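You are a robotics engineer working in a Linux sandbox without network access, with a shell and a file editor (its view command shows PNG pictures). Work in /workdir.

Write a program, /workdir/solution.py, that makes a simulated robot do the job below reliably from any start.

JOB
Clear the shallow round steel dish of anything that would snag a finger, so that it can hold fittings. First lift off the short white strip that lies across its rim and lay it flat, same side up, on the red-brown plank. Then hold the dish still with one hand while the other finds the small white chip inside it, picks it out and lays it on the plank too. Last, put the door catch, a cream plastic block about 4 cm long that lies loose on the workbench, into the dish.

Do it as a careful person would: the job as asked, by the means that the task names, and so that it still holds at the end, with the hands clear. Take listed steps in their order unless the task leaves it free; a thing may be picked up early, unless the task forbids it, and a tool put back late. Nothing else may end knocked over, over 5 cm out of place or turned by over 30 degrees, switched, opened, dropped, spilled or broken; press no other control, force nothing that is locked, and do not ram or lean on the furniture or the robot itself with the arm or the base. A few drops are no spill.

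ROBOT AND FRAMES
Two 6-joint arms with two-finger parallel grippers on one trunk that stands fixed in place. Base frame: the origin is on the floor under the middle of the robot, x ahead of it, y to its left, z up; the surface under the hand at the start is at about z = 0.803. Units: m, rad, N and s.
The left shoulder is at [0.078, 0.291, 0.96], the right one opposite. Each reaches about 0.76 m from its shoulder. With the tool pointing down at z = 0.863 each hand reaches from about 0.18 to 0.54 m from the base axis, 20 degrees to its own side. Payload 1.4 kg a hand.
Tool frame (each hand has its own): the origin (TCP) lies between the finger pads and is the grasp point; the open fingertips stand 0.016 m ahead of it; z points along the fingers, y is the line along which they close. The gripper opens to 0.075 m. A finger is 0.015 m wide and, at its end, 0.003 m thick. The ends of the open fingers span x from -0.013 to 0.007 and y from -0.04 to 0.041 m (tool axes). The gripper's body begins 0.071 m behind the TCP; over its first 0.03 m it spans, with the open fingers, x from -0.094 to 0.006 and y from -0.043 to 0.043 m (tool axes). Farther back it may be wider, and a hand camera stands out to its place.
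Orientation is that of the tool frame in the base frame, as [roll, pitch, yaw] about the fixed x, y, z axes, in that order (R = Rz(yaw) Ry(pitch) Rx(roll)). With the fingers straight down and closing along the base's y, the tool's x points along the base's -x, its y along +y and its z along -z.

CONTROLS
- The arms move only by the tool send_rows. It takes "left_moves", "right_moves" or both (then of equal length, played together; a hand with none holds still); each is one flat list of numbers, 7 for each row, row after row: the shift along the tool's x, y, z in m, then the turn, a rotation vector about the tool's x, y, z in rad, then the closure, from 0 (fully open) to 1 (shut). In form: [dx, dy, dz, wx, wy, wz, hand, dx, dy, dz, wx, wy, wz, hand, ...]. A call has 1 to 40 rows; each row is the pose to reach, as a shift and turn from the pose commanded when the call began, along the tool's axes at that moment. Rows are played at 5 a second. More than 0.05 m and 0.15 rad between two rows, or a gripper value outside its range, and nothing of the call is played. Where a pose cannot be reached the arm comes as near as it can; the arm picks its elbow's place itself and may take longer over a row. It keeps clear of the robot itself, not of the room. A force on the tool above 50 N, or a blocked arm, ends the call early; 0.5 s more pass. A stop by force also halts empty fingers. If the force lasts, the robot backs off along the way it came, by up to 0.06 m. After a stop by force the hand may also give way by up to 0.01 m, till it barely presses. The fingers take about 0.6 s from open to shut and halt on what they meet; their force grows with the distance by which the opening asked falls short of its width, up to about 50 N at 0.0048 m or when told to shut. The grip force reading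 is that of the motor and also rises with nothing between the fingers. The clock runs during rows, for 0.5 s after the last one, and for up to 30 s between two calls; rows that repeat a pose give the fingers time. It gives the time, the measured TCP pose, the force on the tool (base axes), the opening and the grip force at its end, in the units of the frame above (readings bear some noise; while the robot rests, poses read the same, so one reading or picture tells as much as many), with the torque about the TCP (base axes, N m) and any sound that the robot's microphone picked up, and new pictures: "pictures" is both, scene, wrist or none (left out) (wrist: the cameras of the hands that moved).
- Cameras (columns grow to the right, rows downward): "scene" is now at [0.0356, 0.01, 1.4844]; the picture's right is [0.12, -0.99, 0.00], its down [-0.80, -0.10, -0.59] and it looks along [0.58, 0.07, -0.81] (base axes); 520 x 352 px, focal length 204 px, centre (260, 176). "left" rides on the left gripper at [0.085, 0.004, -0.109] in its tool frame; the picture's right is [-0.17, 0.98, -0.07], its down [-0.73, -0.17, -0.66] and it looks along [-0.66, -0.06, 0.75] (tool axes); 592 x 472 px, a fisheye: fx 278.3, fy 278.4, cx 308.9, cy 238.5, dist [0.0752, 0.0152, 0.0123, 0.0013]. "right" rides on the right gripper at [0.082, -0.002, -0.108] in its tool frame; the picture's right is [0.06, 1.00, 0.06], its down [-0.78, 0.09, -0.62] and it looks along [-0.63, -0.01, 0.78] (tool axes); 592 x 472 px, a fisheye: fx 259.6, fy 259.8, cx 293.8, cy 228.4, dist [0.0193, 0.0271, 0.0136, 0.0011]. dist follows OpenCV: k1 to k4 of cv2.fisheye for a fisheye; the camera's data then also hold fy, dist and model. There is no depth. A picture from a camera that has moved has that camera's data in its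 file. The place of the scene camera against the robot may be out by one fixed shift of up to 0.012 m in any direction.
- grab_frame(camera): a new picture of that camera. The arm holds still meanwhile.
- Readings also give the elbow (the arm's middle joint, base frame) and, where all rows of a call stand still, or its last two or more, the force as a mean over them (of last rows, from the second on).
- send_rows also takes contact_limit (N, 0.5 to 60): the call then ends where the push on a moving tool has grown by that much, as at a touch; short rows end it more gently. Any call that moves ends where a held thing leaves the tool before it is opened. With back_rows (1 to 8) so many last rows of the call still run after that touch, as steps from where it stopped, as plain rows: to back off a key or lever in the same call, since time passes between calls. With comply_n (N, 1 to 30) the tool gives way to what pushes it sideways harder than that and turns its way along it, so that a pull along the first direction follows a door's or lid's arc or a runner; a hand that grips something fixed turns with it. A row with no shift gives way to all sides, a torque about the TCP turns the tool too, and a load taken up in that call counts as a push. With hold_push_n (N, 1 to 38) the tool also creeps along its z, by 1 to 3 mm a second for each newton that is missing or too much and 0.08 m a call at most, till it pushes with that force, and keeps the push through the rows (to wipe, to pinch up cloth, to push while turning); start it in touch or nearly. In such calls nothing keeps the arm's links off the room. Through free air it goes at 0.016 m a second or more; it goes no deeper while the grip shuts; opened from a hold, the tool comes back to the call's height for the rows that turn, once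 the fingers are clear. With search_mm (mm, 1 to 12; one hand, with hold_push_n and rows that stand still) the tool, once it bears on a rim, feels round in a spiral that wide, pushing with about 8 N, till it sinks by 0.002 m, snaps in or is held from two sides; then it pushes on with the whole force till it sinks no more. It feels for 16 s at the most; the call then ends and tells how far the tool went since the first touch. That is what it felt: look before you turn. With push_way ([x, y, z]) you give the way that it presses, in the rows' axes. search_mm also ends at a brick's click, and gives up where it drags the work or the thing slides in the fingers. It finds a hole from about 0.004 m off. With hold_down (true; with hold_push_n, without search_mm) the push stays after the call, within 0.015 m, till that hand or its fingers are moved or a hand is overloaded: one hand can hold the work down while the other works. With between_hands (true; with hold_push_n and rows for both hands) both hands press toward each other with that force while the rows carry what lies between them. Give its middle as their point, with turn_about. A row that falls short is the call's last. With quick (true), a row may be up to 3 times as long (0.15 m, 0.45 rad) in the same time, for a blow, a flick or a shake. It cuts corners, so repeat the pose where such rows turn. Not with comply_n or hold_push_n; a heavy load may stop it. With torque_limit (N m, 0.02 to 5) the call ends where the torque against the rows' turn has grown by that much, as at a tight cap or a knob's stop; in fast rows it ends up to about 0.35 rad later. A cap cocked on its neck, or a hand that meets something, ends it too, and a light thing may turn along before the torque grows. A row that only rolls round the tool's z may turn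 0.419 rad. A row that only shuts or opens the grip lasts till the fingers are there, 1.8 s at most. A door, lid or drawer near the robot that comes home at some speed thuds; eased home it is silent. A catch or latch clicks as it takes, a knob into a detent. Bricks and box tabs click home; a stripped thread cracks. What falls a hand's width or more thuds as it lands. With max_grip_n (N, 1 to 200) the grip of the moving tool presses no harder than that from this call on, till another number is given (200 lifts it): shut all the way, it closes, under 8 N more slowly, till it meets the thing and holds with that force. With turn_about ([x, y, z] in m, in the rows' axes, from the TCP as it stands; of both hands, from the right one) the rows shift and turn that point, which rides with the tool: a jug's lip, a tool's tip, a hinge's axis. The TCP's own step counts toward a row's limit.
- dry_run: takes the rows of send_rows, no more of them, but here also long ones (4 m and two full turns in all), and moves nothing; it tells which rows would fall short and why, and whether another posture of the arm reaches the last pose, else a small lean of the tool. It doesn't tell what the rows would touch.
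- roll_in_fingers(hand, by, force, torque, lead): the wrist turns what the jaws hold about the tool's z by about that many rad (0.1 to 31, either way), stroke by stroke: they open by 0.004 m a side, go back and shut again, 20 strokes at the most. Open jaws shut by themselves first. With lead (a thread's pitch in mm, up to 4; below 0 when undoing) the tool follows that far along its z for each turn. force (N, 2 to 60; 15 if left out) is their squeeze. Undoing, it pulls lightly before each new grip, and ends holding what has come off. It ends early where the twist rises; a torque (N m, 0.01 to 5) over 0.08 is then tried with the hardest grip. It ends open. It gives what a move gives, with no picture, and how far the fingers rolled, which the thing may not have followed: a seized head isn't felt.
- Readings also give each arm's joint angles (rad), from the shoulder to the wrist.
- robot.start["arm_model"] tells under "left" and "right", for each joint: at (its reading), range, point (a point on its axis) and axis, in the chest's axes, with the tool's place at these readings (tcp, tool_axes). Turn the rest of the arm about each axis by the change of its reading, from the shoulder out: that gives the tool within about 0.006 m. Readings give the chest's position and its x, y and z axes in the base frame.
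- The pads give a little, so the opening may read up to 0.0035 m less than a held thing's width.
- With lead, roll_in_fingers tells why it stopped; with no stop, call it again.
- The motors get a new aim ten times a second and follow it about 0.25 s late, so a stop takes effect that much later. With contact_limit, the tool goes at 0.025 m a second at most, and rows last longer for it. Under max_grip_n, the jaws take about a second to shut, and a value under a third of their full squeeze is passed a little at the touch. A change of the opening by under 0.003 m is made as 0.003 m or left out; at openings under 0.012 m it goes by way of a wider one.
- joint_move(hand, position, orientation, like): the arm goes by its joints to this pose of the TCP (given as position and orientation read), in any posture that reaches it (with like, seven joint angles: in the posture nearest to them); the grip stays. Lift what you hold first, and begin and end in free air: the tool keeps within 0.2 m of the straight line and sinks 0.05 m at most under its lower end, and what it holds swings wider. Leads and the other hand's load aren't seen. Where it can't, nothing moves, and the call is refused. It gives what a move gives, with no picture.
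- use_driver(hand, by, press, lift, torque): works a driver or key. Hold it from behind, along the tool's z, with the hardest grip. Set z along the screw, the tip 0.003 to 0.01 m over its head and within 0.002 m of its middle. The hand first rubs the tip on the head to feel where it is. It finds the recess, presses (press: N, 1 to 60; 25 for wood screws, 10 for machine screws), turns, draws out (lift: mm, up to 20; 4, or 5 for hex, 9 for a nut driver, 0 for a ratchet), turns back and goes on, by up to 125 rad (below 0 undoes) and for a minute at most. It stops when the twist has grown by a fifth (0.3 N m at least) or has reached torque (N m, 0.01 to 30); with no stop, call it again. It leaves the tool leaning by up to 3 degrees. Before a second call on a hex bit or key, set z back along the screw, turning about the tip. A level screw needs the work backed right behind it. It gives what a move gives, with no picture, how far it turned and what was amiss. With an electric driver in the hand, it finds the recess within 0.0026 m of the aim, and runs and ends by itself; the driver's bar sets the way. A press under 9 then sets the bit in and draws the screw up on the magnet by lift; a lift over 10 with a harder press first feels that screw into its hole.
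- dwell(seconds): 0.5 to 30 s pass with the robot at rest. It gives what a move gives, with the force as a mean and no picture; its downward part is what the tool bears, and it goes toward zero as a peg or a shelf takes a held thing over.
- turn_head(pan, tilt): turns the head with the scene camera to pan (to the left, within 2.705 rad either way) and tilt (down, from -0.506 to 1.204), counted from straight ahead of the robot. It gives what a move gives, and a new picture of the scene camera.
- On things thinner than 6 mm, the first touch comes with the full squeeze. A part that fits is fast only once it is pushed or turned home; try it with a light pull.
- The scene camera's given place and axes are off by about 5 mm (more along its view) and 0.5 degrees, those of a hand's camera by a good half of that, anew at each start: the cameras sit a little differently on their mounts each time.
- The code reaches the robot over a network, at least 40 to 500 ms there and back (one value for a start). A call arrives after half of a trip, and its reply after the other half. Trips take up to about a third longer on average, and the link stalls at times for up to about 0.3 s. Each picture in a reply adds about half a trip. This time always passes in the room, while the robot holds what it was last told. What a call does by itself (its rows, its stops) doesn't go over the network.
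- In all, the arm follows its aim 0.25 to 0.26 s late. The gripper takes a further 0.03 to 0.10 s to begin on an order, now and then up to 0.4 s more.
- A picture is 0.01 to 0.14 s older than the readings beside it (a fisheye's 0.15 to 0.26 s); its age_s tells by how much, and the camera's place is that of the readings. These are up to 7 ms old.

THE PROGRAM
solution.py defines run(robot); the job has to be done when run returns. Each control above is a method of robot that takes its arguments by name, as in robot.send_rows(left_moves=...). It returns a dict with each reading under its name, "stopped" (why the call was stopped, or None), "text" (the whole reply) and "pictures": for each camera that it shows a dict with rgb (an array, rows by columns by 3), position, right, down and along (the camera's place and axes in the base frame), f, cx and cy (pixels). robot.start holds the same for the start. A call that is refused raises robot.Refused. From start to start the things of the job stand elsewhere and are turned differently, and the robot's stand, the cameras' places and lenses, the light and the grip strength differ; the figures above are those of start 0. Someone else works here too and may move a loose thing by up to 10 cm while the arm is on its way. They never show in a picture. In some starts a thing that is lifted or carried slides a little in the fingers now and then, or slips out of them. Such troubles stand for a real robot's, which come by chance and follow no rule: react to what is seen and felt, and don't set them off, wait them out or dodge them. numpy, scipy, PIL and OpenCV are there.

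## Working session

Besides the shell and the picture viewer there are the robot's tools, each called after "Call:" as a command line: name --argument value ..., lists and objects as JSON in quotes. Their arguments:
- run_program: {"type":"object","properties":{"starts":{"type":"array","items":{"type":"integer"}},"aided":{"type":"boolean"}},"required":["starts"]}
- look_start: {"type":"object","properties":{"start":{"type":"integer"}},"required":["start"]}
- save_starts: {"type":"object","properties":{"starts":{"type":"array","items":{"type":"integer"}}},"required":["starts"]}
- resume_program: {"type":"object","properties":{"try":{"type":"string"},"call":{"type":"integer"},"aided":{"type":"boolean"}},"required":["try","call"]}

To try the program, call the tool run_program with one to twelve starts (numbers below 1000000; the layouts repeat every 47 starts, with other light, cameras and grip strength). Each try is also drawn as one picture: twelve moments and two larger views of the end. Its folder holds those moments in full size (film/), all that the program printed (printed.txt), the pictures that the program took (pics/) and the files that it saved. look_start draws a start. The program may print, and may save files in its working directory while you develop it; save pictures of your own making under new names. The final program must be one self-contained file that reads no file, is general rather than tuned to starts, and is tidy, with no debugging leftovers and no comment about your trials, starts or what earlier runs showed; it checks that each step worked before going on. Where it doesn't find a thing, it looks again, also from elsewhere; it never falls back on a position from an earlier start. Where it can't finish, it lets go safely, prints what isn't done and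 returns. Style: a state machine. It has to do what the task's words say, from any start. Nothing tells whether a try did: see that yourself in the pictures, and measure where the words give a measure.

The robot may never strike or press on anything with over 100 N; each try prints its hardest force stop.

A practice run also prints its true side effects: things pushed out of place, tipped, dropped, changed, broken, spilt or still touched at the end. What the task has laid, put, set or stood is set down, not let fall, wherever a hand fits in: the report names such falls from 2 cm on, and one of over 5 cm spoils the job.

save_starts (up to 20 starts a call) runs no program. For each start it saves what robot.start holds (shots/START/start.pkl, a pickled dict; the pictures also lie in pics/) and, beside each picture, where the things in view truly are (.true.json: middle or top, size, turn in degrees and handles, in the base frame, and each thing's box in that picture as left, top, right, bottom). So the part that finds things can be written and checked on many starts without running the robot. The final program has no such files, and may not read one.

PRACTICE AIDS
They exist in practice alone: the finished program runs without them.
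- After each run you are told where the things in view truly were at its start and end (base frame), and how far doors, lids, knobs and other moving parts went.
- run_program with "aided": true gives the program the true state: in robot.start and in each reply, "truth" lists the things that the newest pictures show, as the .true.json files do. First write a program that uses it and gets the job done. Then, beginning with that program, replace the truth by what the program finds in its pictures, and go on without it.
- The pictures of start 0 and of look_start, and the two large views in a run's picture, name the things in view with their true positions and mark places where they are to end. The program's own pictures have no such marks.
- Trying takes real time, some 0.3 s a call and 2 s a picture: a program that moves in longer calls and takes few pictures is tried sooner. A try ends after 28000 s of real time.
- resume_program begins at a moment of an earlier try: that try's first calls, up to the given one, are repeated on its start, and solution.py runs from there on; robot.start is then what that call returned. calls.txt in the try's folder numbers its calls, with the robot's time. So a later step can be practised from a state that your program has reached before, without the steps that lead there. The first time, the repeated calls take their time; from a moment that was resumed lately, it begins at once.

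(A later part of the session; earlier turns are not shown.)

View /workdir/view/a.png

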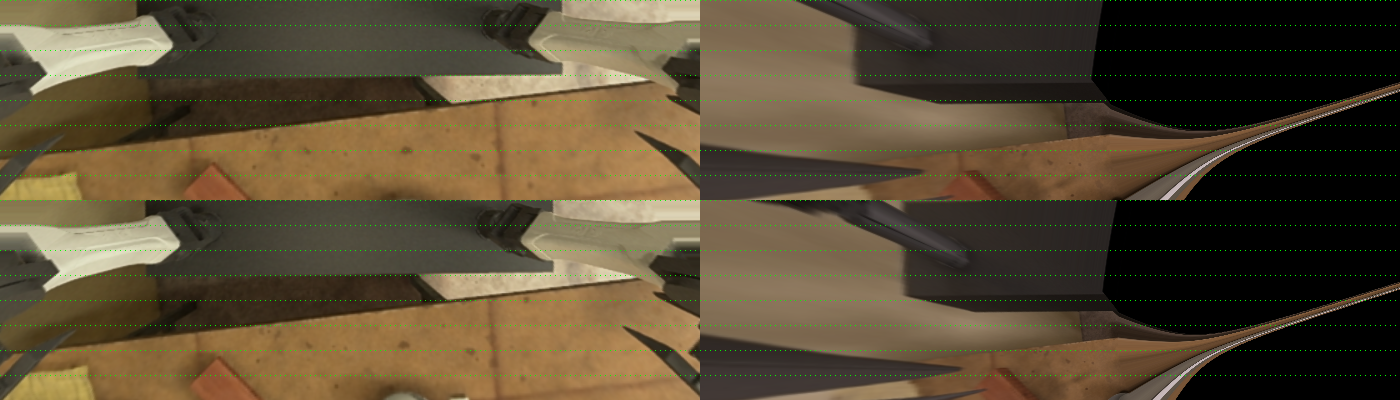

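```bash
cd /workdir && ls -la . parts dev runs
```

```text
.:
total 48
drwxr-xr-x  9 agent agent 4096 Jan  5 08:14 .
drwxr-xr-x 22 root  root  4096 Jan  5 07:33 ..
drwxr-xr-x  2 agent agent 4096 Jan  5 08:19 dev
drwxr-xr-x  2 agent agent 4096 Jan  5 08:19 parts
drwxr-xr-x  2 agent agent 4096 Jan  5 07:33 pics
drwxr-xr-x  8 agent agent 4096 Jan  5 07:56 runs
drwxr-xr-x 36 agent agent 4096 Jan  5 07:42 shots
-rw-r--r--  1 agent agent 5426 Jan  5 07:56 solution.py
drwxr-xr-x  3 agent agent 4096 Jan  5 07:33 start0
drwxr-xr-x  2 agent agent 4096 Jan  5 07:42 view

dev:
total 92
drwxr-xr-x 2 agent agent 4096 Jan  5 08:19 .
drwxr-xr-x 9 agent agent 4096 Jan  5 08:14 ..
-rw-r--r-- 1 agent agent 6439 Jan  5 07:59 ba.py
-rw-r--r-- 1 agent agent 1590 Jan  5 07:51 cam.py
-rw-r--r-- 1 agent agent 1862 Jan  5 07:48 exp1.py
-rw-r--r-- 1 agent agent 1489 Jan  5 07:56 exp2.py
-rw-r--r-- 1 agent agent 2129 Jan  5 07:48 exp_base.py
-rw-r--r-- 1 agent agent 2359 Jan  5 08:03 fit1.py
-rw-r--r-- 1 agent agent 1808 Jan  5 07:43 kin.py
-rw-r--r-- 1 agent agent  938 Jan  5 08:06 lib.py
-rw-r--r-- 1 agent agent  768 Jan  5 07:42 mont.py
-rw-r--r-- 1 agent agent  772 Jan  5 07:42 summ.py
-rw-r--r-- 1 agent agent 1062 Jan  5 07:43 t1.py
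-rw-r--r-- 1 agent agent 1517 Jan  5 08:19 t10.py
-rw-r--r-- 1 agent agent  577 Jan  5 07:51 t2.py
-rw-r--r-- 1 agent agent 1034 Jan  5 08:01 t3.py
-rw-r--r-- 1 agent agent 2525 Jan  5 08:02 t4.py
-rw-r--r-- 1 agent agent  910 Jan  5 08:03 t5.py
-rw-r--r-- 1 agent agent  952 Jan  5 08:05 t6.py
-rw-r--r-- 1 agent agent 1041 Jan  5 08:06 t7.py
-rw-r--r-- 1 agent agent 1299 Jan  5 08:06 t8.py
-rw-r--r-- 1 agent agent 1302 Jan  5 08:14 t9.py

parts:
total 60
drwxr-xr-x 2 agent agent  4096 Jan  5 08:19 .
drwxr-xr-x 9 agent agent  4096 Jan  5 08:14 ..
-rw-r--r-- 1 agent agent 12514 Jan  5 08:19 10_geometry.py
-rw-r--r-- 1 agent agent 13946 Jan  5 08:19 20_calibration.py
-rw-r--r-- 1 agent agent 10027 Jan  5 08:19 30_things.py
-rw-r--r-- 1 agent agent  8144 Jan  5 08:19 40_motion.py

runs:
total 32
drwxr-xr-x 8 agent agent 4096 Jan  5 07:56 .
drwxr-xr-x 9 agent agent 4096 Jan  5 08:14 ..
drwxr-xr-x 4 agent agent 4096 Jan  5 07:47 003_start0
drwxr-xr-x 4 agent agent 4096 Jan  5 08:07 004_start0
drwxr-xr-x 4 agent agent 4096 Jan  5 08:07 005_start1
drwxr-xr-x 4 agent agent 4096 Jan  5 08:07 005_start10
drwxr-xr-x 4 agent agent 4096 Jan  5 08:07 005_start23
drwxr-xr-x 4 agent agent 4096 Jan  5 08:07 005_start4
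```

```bash
cd /workdir && cat parts/10_geometry.py parts/20_calibration.py
```

```text
"""Clear the steel dish (strip, then chip, onto the plank) and put the door catch into it.

The arms' readings are some degrees off, so the program first calibrates them against the
stains of the bench top and goes on doing so with every picture.  Things are found by fitting
their outlines to the pictures, and grasps are chosen among the poses that the arm reaches with
the hand clear of all else.  A state machine (Job) runs the steps and checks each of them.
"""
import copy
import itertools

import cv2
import numpy as np
from scipy import sparse
from scipy.spatial import cKDTree
from scipy.spatial.transform import Rotation

HANDS = ("left", "right")
SIDE = {"left": 1.0, "right": -1.0}
UP = np.array([0.0, 0.0, 1.0])
DEG = np.pi / 180
FULL_OPENING = 0.075


# ---------------------------------------------------------------- geometry

def turn(vector):
    return cv2.Rodrigues(np.asarray(vector, float))[0]


def turn_vector(matrix):
    return Rotation.from_matrix(matrix).as_rotvec()


def nearest_rotation(matrix):
    u, _, vt = np.linalg.svd(np.asarray(matrix, float))
    return u @ vt


def unit(vectors):
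    return vectors / (np.linalg.norm(vectors, axis=-1, keepdims=True) + 1e-12)


def heading(yaw):
    return np.stack([np.cos(yaw), np.sin(yaw), np.zeros_like(yaw)], -1)


def angle_about(axis, start, end):
    level = np.sum(start * end, -1) - (start @ axis) * (end @ axis)
    return np.arctan2(np.cross(start, end) @ axis, level)


def combinations(*ranges):
    """Every combination of the given values, as one array for each."""
    return [values.ravel() for values in np.meshgrid(*ranges, indexing="ij")]


def degrees(first, last, step):
    return np.arange(first, last + step / 2, step) * DEG


def wrap(angle, period=2 * np.pi):
    return (angle + period / 2) % period - period / 2


def at_height(xy, z):
    xy = np.asarray(xy, float)[..., :2]
    return np.concatenate([xy, np.full(xy.shape[:-1] + (1,), z)], -1)


def flat_distance(a, b):
    return float(np.hypot(a[0] - b[0], a[1] - b[1]))


def tool_axes(yaw, tilt=0.0, lean=0.0):
    """Fingers down, their tips swung ahead by tilt and to the left by lean, all turned by yaw."""
    angles = np.stack(np.broadcast_arrays(yaw, lean, -np.asarray(tilt)), -1)
    return Rotation.from_euler("ZXY", angles).as_matrix() * [-1, 1, -1]


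def tool_angles(axes):
    yaw, lean, back = Rotation.from_matrix(axes * [-1, 1, -1]).as_euler("ZXY")
    return np.array([yaw, -back, lean])


class Kinematics:
    """One arm as a chain of six joints."""

    USED = [0, 1, 3, 4, 5, 6]
    LINK_MASS = np.array([0.0, 1.2, 0.85, 0.46, 0.35, 0.7])

    def __init__(self, start, hand):
        model = start["arm_model"][hand]
        chest, axes = np.array(start["chest position"]), np.array(start["chest axes"])
        self.zero = np.array(model["at"])[self.USED]
        self.low, self.high = np.array(model["range"])[self.USED].T
        self.points = np.array(model["point"])[self.USED] @ axes + chest
        self.axes = unit(np.array(model["axis"])[self.USED] @ axes)
        self.tcp = np.array(model["tcp"]) @ axes + chest
        self.tool = nearest_rotation((np.array(model["tool_axes"]) @ axes).T)

    def chain(self, q):
        """Tool position and axes, and a point on and the direction of each joint's axis."""
        rot, shift = np.eye(3), np.zeros(3)
        points, axes = np.empty((6, 3)), np.empty((6, 3))
        for i in range(6):
            points[i], axes[i] = rot @ self.points[i] + shift, rot @ self.axes[i]
            rot = rot @ turn(self.axes[i] * (q[i] - self.zero[i]))
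            shift = points[i] - rot @ self.points[i]
        return rot @ self.tcp + shift, rot @ self.tool, points, axes

    def pose(self, q):
        return self.chain(q)[:2]

    def gravity_torque(self, q):
        tcp, tool, points, axes = self.chain(q)
        middles = np.vstack([(points[:-1] + points[1:]) / 2, tcp + tool @ [-0.04, 0, -0.09]])
        lever = middles[None] - points[:, None]
        moment = lever[..., 0] * axes[:, 1:2] - lever[..., 1] * axes[:, 0:1]
        return 9.81 * np.triu(moment) @ self.LINK_MASS

    def bearing_to(self, point):
        return np.arctan2(point[1] - self.points[0, 1], point[0] - self.points[0, 0])

    def inverse(self, positions, tools):
        """Joint angles for many poses at once; the elbow comes out straight where one is too far."""
        base, shoulder, elbow, hinge, on_swivel, on_roll = self.points
        vertical, across, _, _, swivel, roll = self.axes
        wrist = on_roll + roll * ((on_swivel - on_roll) @ roll)
        turned = Rotation.from_matrix(tools @ self.tool.T)
        wrists = positions + turned.apply(wrist - self.tcp) - base
        swing = angle_about(vertical, wrist - base, wrists)
        back = Rotation.from_rotvec(-np.outer(swing, vertical))
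        turned = back * turned
        rolls = turned.apply(roll)
        pitch = angle_about(across, roll, rolls)
        swivel_now = angle_about(swivel, across, roll)
        swivelled = np.sign(swivel_now) * np.arccos(np.clip(rolls @ across, -1, 1)) - swivel_now
        rolled = angle_about(roll, turned.inv().apply(across), across)
        span = (back.apply(wrists) + base - shoulder
                + Rotation.from_rotvec(np.outer(pitch, across)).apply(hinge - wrist))
        upper, fore = elbow - shoulder, hinge - elbow
        cosine = (np.sum(span ** 2, -1) - upper @ upper - fore @ fore) / 2
        cosine /= np.linalg.norm(upper) * np.linalg.norm(fore)
        bent = np.arccos(np.clip(cosine, -1, 1)) - angle_about(across, upper, fore)
        raised = angle_about(across, upper + Rotation.from_rotvec(np.outer(bent, across)).apply(fore), span)
        return wrap(self.zero + np.stack([swing, raised, bent, pitch - raised - bent, swivelled, rolled], -1))

    def solve(self, position, tool, seed, low, high, damping=1e-5, steps=30):
        """The joint angles between low and high that come nearest to a pose."""
        q, before = np.clip(seed, low, high), np.inf
        for step in range(steps + 1):
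            tcp, axes_now, points, axes = self.chain(q)
            error = np.append(position - tcp, 0.2 * cv2.Rodrigues(tool @ axes_now.T)[0])
            missing = np.linalg.norm(error)
            if missing < 5e-5 or step == steps or abs(before - missing) < 0.002 * missing:
                break
            before = missing
            jacobian = np.vstack([np.cross(axes, tcp - points).T, 0.2 * axes.T])
            change = np.linalg.solve(jacobian.T @ jacobian + damping * np.eye(6), jacobian.T @ error)
            q = np.clip(q + change * min(1.0, 0.4 / np.abs(change).max()), low, high)
        return q

    def read(self, reply, hand):
        """The motors' angles; the pose reading is finer than theirs, so it polishes them."""
        tool = Rotation.from_euler("xyz", reply[hand + "_orientation"]).as_matrix()
        seed = np.array(reply[hand + "_joint angles"])[self.USED]
        return self.solve(np.array(reply[hand + "_position"]), tool, seed,
                          seed - 0.01, seed + 0.01, damping=0.003, steps=2)


# Sections of a finger in the tool frame: z, back x, front x, thickness.
FINGER = np.array([(0.016, -0.005, 0.002, 0.003), (0.010, -0.012, 0.004, 0.004),
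                   (0.000, -0.019, 0.006, 0.0055), (-0.010, -0.025, 0.006, 0.0075),
                   (-0.020, -0.033, 0.006, 0.0105), (-0.040, -0.055, 0.006, 0.019),
                   (-0.055, -0.092, 0.006, 0.024), (-0.075, -0.094, 0.006, 0.024)])


def hand_parts(opening):
    """Corner points (tool frame) of the convex parts of a hand: fingers, body, wrist."""
    fingers = [[(x, side * (opening / 2 + y), z) for z, back, front, thick in FINGER
                for x in (back, front) for y in (0, thick)] for side in (-1, 1)]
    body = list(itertools.product((-0.094, 0.006), (-0.045, 0.045), (-0.068, -0.1)))
    wrist = list(itertools.product((-0.08, -0.01), (-0.035, 0.035), (-0.09, -0.27)))
    return [np.array(part) for part in fingers + [body, wrist]]


class View:
    """A picture with its lens and the camera's pose, which the calibration keeps up to date."""

    def __init__(self, name, picture):
        self.name = name
        self.rgb = np.ascontiguousarray(picture["rgb"])
        self.given_position = np.array(picture["position"], float)
        self.given_axes = nearest_rotation(
            np.transpose([picture["right"], picture["down"], picture["along"]]))
        self.position, self.axes = self.given_position, self.given_axes
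        self.focal = np.array([picture["f"], picture.get("fy", picture["f"])])
        self.centre = np.array([picture["cx"], picture["cy"]])
        self.fisheye = np.array(picture["dist"]) if picture.get("model") == "fisheye" else None
        self.logs = np.log(cv2.GaussianBlur(self.rgb.astype(np.float32), (0, 0), 0.6) + 10)
        self.free = self.field()
        self.joints = self.load = self.play = self.opening = self.tool_pose = None

    def field(self):
        """1 where the picture shows something: all but its border and a fisheye's black corners."""
        dark = (cv2.blur(self.rgb.max(2), (3, 3)) < 8).astype(np.uint8)
        labels = cv2.connectedComponents(dark)[1]
        corners = np.isin(labels, labels[[0, 0, -1, -1], [0, -1, 0, -1]]) & (dark > 0)
        return cv2.erode((~corners).astype(np.uint8), np.ones((7, 7), np.uint8), borderValue=0)

    def hide(self, corners, margin):
        """Mark the picture of a convex body as showing nothing of the bench."""
        corners = ((corners[:, None] + corners[None]) / 2).reshape(-1, 3)
        corners = corners[unit(corners - self.position) @ self.axes[:, 2] > 0.05]
        if len(corners) > 2:
            hull = cv2.convexHull(np.round(self.project(corners)).astype(np.int32))
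            cv2.fillConvexPoly(self.free, hull, 0)
            cv2.polylines(self.free, [hull], True, 0, 2 * margin)

    def bend(self, angle):
        return angle * np.polyval(np.append(self.fisheye[::-1], 1.0), angle * angle)

    def project(self, points):
        local = (np.asarray(points) - self.position) @ self.axes
        if self.fisheye is None:
            return local[..., :2] / np.maximum(local[..., 2:], 1e-3) * self.focal + self.centre
        off_axis = np.hypot(local[..., 0], local[..., 1]) + 1e-12
        gain = self.bend(np.arctan2(off_axis, local[..., 2])) / off_axis
        return local[..., :2] * gain[..., None] * self.focal + self.centre

    def bearing(self, pixels):
        """Unit rays in the camera's own axes."""
        flat = (np.asarray(pixels, float) - self.centre) / self.focal
        radius = np.linalg.norm(flat, axis=-1, keepdims=True) + 1e-12
        if self.fisheye is None:
            angle = np.arctan(radius)
        else:
            table = np.linspace(0, 1.7, 600)
            angle = np.interp(radius, self.bend(table), table)
        return np.concatenate([flat * np.sin(angle) / radius, np.cos(angle)], -1)

    def sees(self, points):
        return sample(self.free, self.project(points), cv2.INTER_NEAREST) > 0

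    def pixel_size(self, point):
        return np.linalg.norm(point - self.position) / self.focal[0]


def sample(image, pixels, method=cv2.INTER_LINEAR):
    """The image's values at pixels given in an array of any shape."""
    shape = pixels.shape[:-1]
    flat = np.clip(pixels, -9, 9000).astype(np.float32).reshape(-1, 2)
    padded = np.resize(flat, (len(flat) // 256 + 1, 256, 2))
    values = cv2.remap(image, padded, None, method, borderMode=cv2.BORDER_REPLICATE)
    return values.reshape((-1,) + image.shape[2:])[:len(flat)].reshape(shape + image.shape[2:])


def blur(image, sigma):
    return cv2.GaussianBlur(image, (0, 0), sigma)


class Grid:
    """A level raster on which pictures are drawn as from straight above: rows along x, columns along y."""

    def __init__(self, low, high, step):
        self.low, self.step = np.array(low[:2], float), step
        self.xy = np.stack(np.meshgrid(np.arange(low[0], high[0], step),
                                       np.arange(low[1], high[1], step), indexing="ij"), -1)

    def draw(self, view, z):
        """The logarithms of red, green and blue, and where they are valid."""
        pixels = view.project(at_height(self.xy, z))
        return sample(view.logs, pixels), sample(view.free, pixels, cv2.INTER_NEAREST) > 0

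    def place(self, cells):
        return self.low + np.asarray(cells) * self.step

    def cell(self, xy):
        return (np.asarray(xy)[..., :2] - self.low) / self.step


# ------------------------------------------------------------- calibration

# The outline of a finger's end as its own camera sees it: x, y beyond the opening, z.
FINGER_OUTLINE = np.array([(-27, 0.8, -10), (-21, 0.8, 0), (-15, 0.8, 10), (-5, 0.8, 17), (4, 1.3, 17),
                           (6, 4.1, 15), (6, 5.0, 10), (6, 6.6, 0), (6, 8.6, -10)]) / 1000


def find_fingertip(views, side):
    """A point of one finger (tool frame) and the ray on which the hand's camera shows it."""
    view = views[-1]
    outline = (FINGER_OUTLINE + [0, view.opening / 2, 0]) * [1, side, 1]
    position, tool = view.tool_pose
    corners = view.project(outline @ tool.T + position)
    length = np.append(0, np.cumsum(np.linalg.norm(np.diff(corners, axis=0), axis=1)))
    along = np.linspace(0, length[-1], 50)
    line = np.stack([np.interp(along, length, corners[:, k]) for k in (0, 1)], -1)
    outward = unit(np.gradient(line, axis=0))[:, ::-1] * [1, -1]
    outward *= np.sign(np.sum(outward * (line - line.mean(0))))
    reds = [blur(v.rgb[..., 0].astype(np.float32), 0.7) for v in views]
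    shift = np.zeros(2)
    for reach, step in ((30, 1.0), (1.5, 0.15)):
        offsets = np.arange(-reach, reach + step / 2, step)
        shifts = shift + np.array(list(itertools.product(offsets, offsets)))
        at, score = line + shifts[:, None], 0
        for red in reds:
            outside, inside = sample(red, at + 1.2 * outward), sample(red, at - 1.2 * outward)
            if step >= 1:
                score = score + np.clip(np.log((outside + 15) / (inside + 15)), -0.25, 0.25).mean(1)
            else:
                score = score + np.sqrt(np.maximum(outside - inside, 0)).mean(1)
        shift = shifts[np.argmax(score)]
    anchor = outline[2:7].mean(0)
    return anchor, view.bearing(view.project(tool @ anchor + position) + shift)


class Texture:
    """The fine pattern of the bare bench top, as one view shows it."""

    GRID = Grid((0.18, -0.6), (0.82, 0.55), 0.0015)
    HALF_PATCH = 12

    def __init__(self, view, z):
        self.z, self.position, self.axes = z, view.position, view.axes
        logs, valid = self.GRID.draw(view, z)
        height = max(view.position[2] - z, 0.001)
        squared = np.sum((self.GRID.xy - view.position[:2]) ** 2, -1) + height ** 2
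        valid &= squared / height / view.focal[0] < 0.007
        if valid.any():
            tint = blur(-np.diff(logs, axis=-1), 2.5)
            valid &= np.all(np.abs(tint - np.median(tint[valid], 0)) < (0.13, 0.25), -1)
        grey = logs[..., :2].mean(-1)
        self.pattern = blur(grey, 1.2) - blur(grey, 6)
        size = 2 * self.HALF_PATCH + 9
        self.valid = cv2.erode(valid.astype(np.uint8), np.ones((size, size), np.uint8), borderValue=0)
        spots = cv2.goodFeaturesToTrack(np.clip(self.pattern, -0.1, 0.1), 160, 0.003, 14,
                                        mask=self.valid, blockSize=9)
        self.spots = np.zeros((0, 2), int) if spots is None else spots[:, 0, ::-1].astype(int)

    def fits(self, view, z):
        moved = np.linalg.norm(view.position - self.position) + abs(z - self.z)
        return moved + 0.25 * np.linalg.norm(view.axes - self.axes) < 0.003

    def shared_spots(self, other):
        return self.spots[other.valid[tuple(self.spots.T)] > 0]

    def rays(self, cells):
        return unit(at_height(self.GRID.place(cells), self.z) - self.position) @ self.axes

    def match(self, other, reach):
        """Rays, in each camera's axes, to the spots that both textures show; or None."""
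        half, wide = self.HALF_PATCH, self.HALF_PATCH + reach
        padded, pairs = np.pad(other.pattern, wide), []
        for row, col in self.shared_spots(other)[:70]:
            fit = cv2.matchTemplate(padded[row:row + 2 * wide + 1, col:col + 2 * wide + 1],
                                    self.pattern[row - half:row + half + 1, col - half:col + half + 1],
                                    cv2.TM_CCOEFF_NORMED)
            i, j = np.unravel_index(fit.argmax(), fit.shape)
            if fit[i, j] < 0.7 or min(i, j) == 0 or max(i, j) == 2 * reach:
                continue
            top = fit[i - 1:i + 2, j - 1:j + 2]
            slope = np.array([top[2, 1] - top[0, 1], top[1, 2] - top[1, 0]]) / 2
            skew = (top[0, 0] + top[2, 2] - top[0, 2] - top[2, 0]) / 4
            bow = np.array([[top[0, 1] + top[2, 1] - 2 * top[1, 1], skew],
                            [skew, top[1, 0] + top[1, 2] - 2 * top[1, 1]]])
            if np.linalg.eigvalsh(bow)[1] < -0.02:
                offset = np.array([i, j]) - reach - np.linalg.solve(bow, slope)
                pairs.append((row, col, row + offset[0], col + offset[1]))
        if len(pairs) < 7:
            return None
        pairs = np.array(pairs)
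        agree = cv2.findHomography(pairs[:, :2].copy(), pairs[:, 2:].copy(), cv2.RANSAC, 1.2)[1]
        pairs = pairs[agree.ravel() > 0]
        return (self.rays(pairs[:, :2]), other.rays(pairs[:, 2:])) if len(pairs) >= 7 else None


class Calibration:
    """Least squares for the bench's height and the errors of the joints and the cameras' mounts."""

    SCENE = slice(1, 7)
    FIRST = {"left": 7, "right": 23}
    SHARED = 39
    # For each arm: six joint offsets, four joints' give under their load, the camera's shift and turn.
    FLEXING = [0, 1, 3, 4]
    ARM_MEAN = np.r_[np.array([0, -0.2, 0, 1.4, 0, 0, -0.07, 0.045, 0.6, 0.6]) * DEG, np.zeros(6)]
    ARM_SPREAD = np.r_[np.array([0.9, 0.4, 0.4, 1.8, 1.8, 2.2, 0.04, 0.03, 0.25, 0.5]) * DEG,
                       [0.004] * 3, [0.3 * DEG] * 3]
    PLAY = np.array([0.06, 0.05, 0.05, 0.12, 0.3, 0.2]) * DEG

    def __init__(self, start):
        self.arms = {hand: Kinematics(start, hand) for hand in HANDS}
        self.mean = np.r_[0.8, np.zeros(6), self.ARM_MEAN, self.ARM_MEAN]
        self.spread = np.r_[0.008, [0.008] * 3, [0.5 * DEG] * 3, self.ARM_SPREAD, self.ARM_SPREAD]
        self.values = self.mean.copy()
        self.mounts = {}
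        for hand in HANDS:
            view = View(hand, start["pictures"][hand])
            tool = Rotation.from_euler("xyz", start[hand + "_orientation"]).as_matrix()
            self.mounts[hand] = (tool.T @ (view.position - start[hand + "_position"]), tool.T @ view.axes)
        self.views, self.textures, self.matches, self.fingertips = [], {}, {}, {}

    @property
    def bench_z(self):
        return self.values[0]

    def of_arm(self, hand):
        return self.values[self.FIRST[hand]:self.FIRST[hand] + 16]

    def joint_error(self, hand, load):
        """What has to be added to the motors' angles to get the true ones."""
        error = self.of_arm(hand)[:6].copy()
        error[self.FLEXING] += self.of_arm(hand)[6:10] * load[self.FLEXING]
        return error

    def mount(self, hand):
        """The hand camera's position and axes in the tool frame."""
        position, axes = self.mounts[hand]
        return position + self.of_arm(hand)[10:13], turn(self.of_arm(hand)[13:]) @ axes

    def place(self, view, play=0.0):
        """Set the view's pose.  Returns how it shifts and turns with the shared values and its own."""
        shared = np.zeros((6, self.SHARED))
        if view.name == "scene":
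            view.position = view.given_position + self.values[self.SCENE][:3]
            view.axes = turn(self.values[self.SCENE][3:]) @ view.given_axes
            shared[:, self.SCENE] = np.eye(6)
            return shared, np.zeros((6, 6))
        joints = view.joints + self.joint_error(view.name, view.load) + play
        tcp, tool, points, axes = self.arms[view.name].chain(joints)
        offset, mounted = self.mount(view.name)
        view.position, view.axes = tcp + tool @ offset, tool @ mounted
        view.tool_pose, view.play = (tcp, tool), play
        by_joint = np.vstack([np.cross(axes, view.position - points).T, axes.T])
        first = self.FIRST[view.name]
        shared[:, first:first + 16] = np.hstack(
            [by_joint, (by_joint * view.load)[:, self.FLEXING], np.kron(np.eye(2), tool)])
        return shared, by_joint

    def texture(self, index):
        view = self.views[index]
        if index not in self.textures or not self.textures[index].fits(view, self.bench_z):
            self.textures[index] = Texture(view, self.bench_z)
        return self.textures[index]

    def add(self, view):
        """Take a view into the calibration.  Returns the number of spots that tie it to others."""
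        self.views.append(view)
        self.values, self.mean = np.r_[self.values, np.zeros(6)], np.r_[self.mean, np.zeros(6)]
        self.spread = np.r_[self.spread, self.PLAY]
        index = len(self.views) - 1
        if self.ties(view.name) < 300:
            self.tie(index, 22)
        return self.tie(index, 6)

    def ties(self, name):
        return sum(len(rays[0]) for pair, rays in self.matches.items() if self.views[pair[0]].name == name)

    def tie(self, index, reach):
        own = self.texture(index)
        others = sorted((k for k in self.textures if k != index and (k, index) not in self.matches),
                        key=lambda k: (self.views[k].name != "scene", -len(own.shared_spots(self.textures[k]))))
        self.matches = {pair: rays for pair, rays in self.matches.items() if pair[0] != index}
        count = 0
        for other in others[:5]:
            rays = own.match(self.texture(other), reach)
            if rays is not None:
                self.matches[index, other] = rays
                count += len(rays[0])
        self.solve((30, 10, 4, 2, 2) if reach > 10 else (6, 2, 2))
        return count

    def see_fingers(self, hand):
        views = [v for v in self.views if v.name == hand and v.opening > FULL_OPENING - 0.001][-6:]
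        for _ in range(2):
            self.fingertips[hand] = [find_fingertip(views, side) for side in (-1, 1)]
            self.solve((20, 4, 2))

    def spot_misfit(self, origin, ray, other_origin, other_ray, z, weight):
        """How far two rays to one spot land apart, as an angle, so that no scale is favoured."""
        def landing(start, way):
            return start[:, :2] + way[:, :2] * (z - start[:, 2:]) / way[:, 2:]
        gap = landing(origin, ray) - landing(other_origin, other_ray)
        return np.einsum("nij,nj->ni", weight, gap) / (origin[:, 2:] + other_origin[:, 2:] - 2 * z)

    def spot_equations(self):
        """The spots' misfits, and their slopes by each view's shift and turn and by the bench's height."""
        z, origins, rays, indices = self.bench_z, [], [], []
        scatter = np.eye(2) * 0.0002 ** 2
        for end in (0, 1):
            index = np.concatenate([np.full(len(r[0]), pair[end]) for pair, r in self.matches.items()])
            ray = np.vstack([r[end] @ self.views[pair[end]].axes.T for pair, r in self.matches.items()])
            origin = np.array([view.position for view in self.views])[index]
            across, slant = 0.001 * (origin[:, 2] - z) / ray[:, 2], ray[:, :2] / ray[:, 2:]
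            scatter = scatter + across[:, None, None] ** 2 * (np.eye(2) + slant[:, None] * slant[:, :, None])
            indices.append(index), rays.append(ray), origins.append(origin)
        heights = origins[0][:, 2] + origins[1][:, 2] - 2 * z
        weight = np.linalg.inv(np.linalg.cholesky(scatter)) * heights[:, None, None]
        state = [origins[0], rays[0], origins[1], rays[1], z]
        misfit, tiny = self.spot_misfit(*state, weight), 1e-6
        changes = [(4, tiny, np.full(len(misfit), 6 * len(self.views)))]
        for end, (k, axis) in itertools.product((0, 1), enumerate(np.eye(3) * tiny)):
            changes.append((2 * end, axis, 6 * indices[end] + k))
            changes.append((2 * end + 1, np.cross(axis, rays[end]), 6 * indices[end] + 3 + k))
        slopes = [(self.spot_misfit(*state[:k], state[k] + change, *state[k + 1:], weight) - misfit).ravel()
                  for k, change, _ in changes]
        columns = np.concatenate([np.repeat(column, 2) for _, _, column in changes])
        rows = np.tile(np.arange(misfit.size), len(changes))
        return misfit.ravel(), sparse.csr_matrix((np.concatenate(slopes) / tiny, (rows, columns)),
                                                 (misfit.size, 6 * len(self.views) + 1))

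    def place_all(self):
        """Set every view's pose.  Returns the slopes of the poses and the bench's height by the values."""
        slopes = np.zeros((6 * len(self.views) + 1, len(self.values)))
        slopes[-1, 0] = 1
        for k, view in enumerate(self.views):
            rows, own = slice(6 * k, 6 * k + 6), slice(self.SHARED + 6 * k, self.SHARED + 6 * k + 6)
            slopes[rows, :self.SHARED], slopes[rows, own] = self.place(view, self.values[own])
        return slopes

    def solve(self, tolerances):
        for tolerance in tolerances:
            chain = self.place_all()
            normal, pull = np.diag(self.spread ** -2), (self.values - self.mean) / self.spread ** 2
            if self.matches:
                misfit, slopes = self.spot_equations()
                weighted = sparse.diags(0.3 / (1 + (misfit / tolerance) ** 2)) @ slopes
                normal += chain.T @ ((slopes.T @ weighted) @ chain)
                pull += chain.T @ (weighted.T @ misfit)
            for hand, tips in self.fingertips.items():
                position, axes = self.mount(hand)
                part = slice(self.FIRST[hand] + 10, self.FIRST[hand] + 16)
                for point, seen in tips:
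                    way, seen = unit(point - position), axes @ seen
                    by_shift = (np.eye(3) - np.outer(way, way)) / np.linalg.norm(point - position)
                    slopes = np.hstack([by_shift, np.cross(np.eye(3), seen).T]) / 0.002
                    normal[part, part] += slopes.T @ slopes
                    pull[part] += slopes.T @ (seen - way) / 0.002
            self.values = self.values - np.linalg.solve(normal, pull)
        self.place_all()
```

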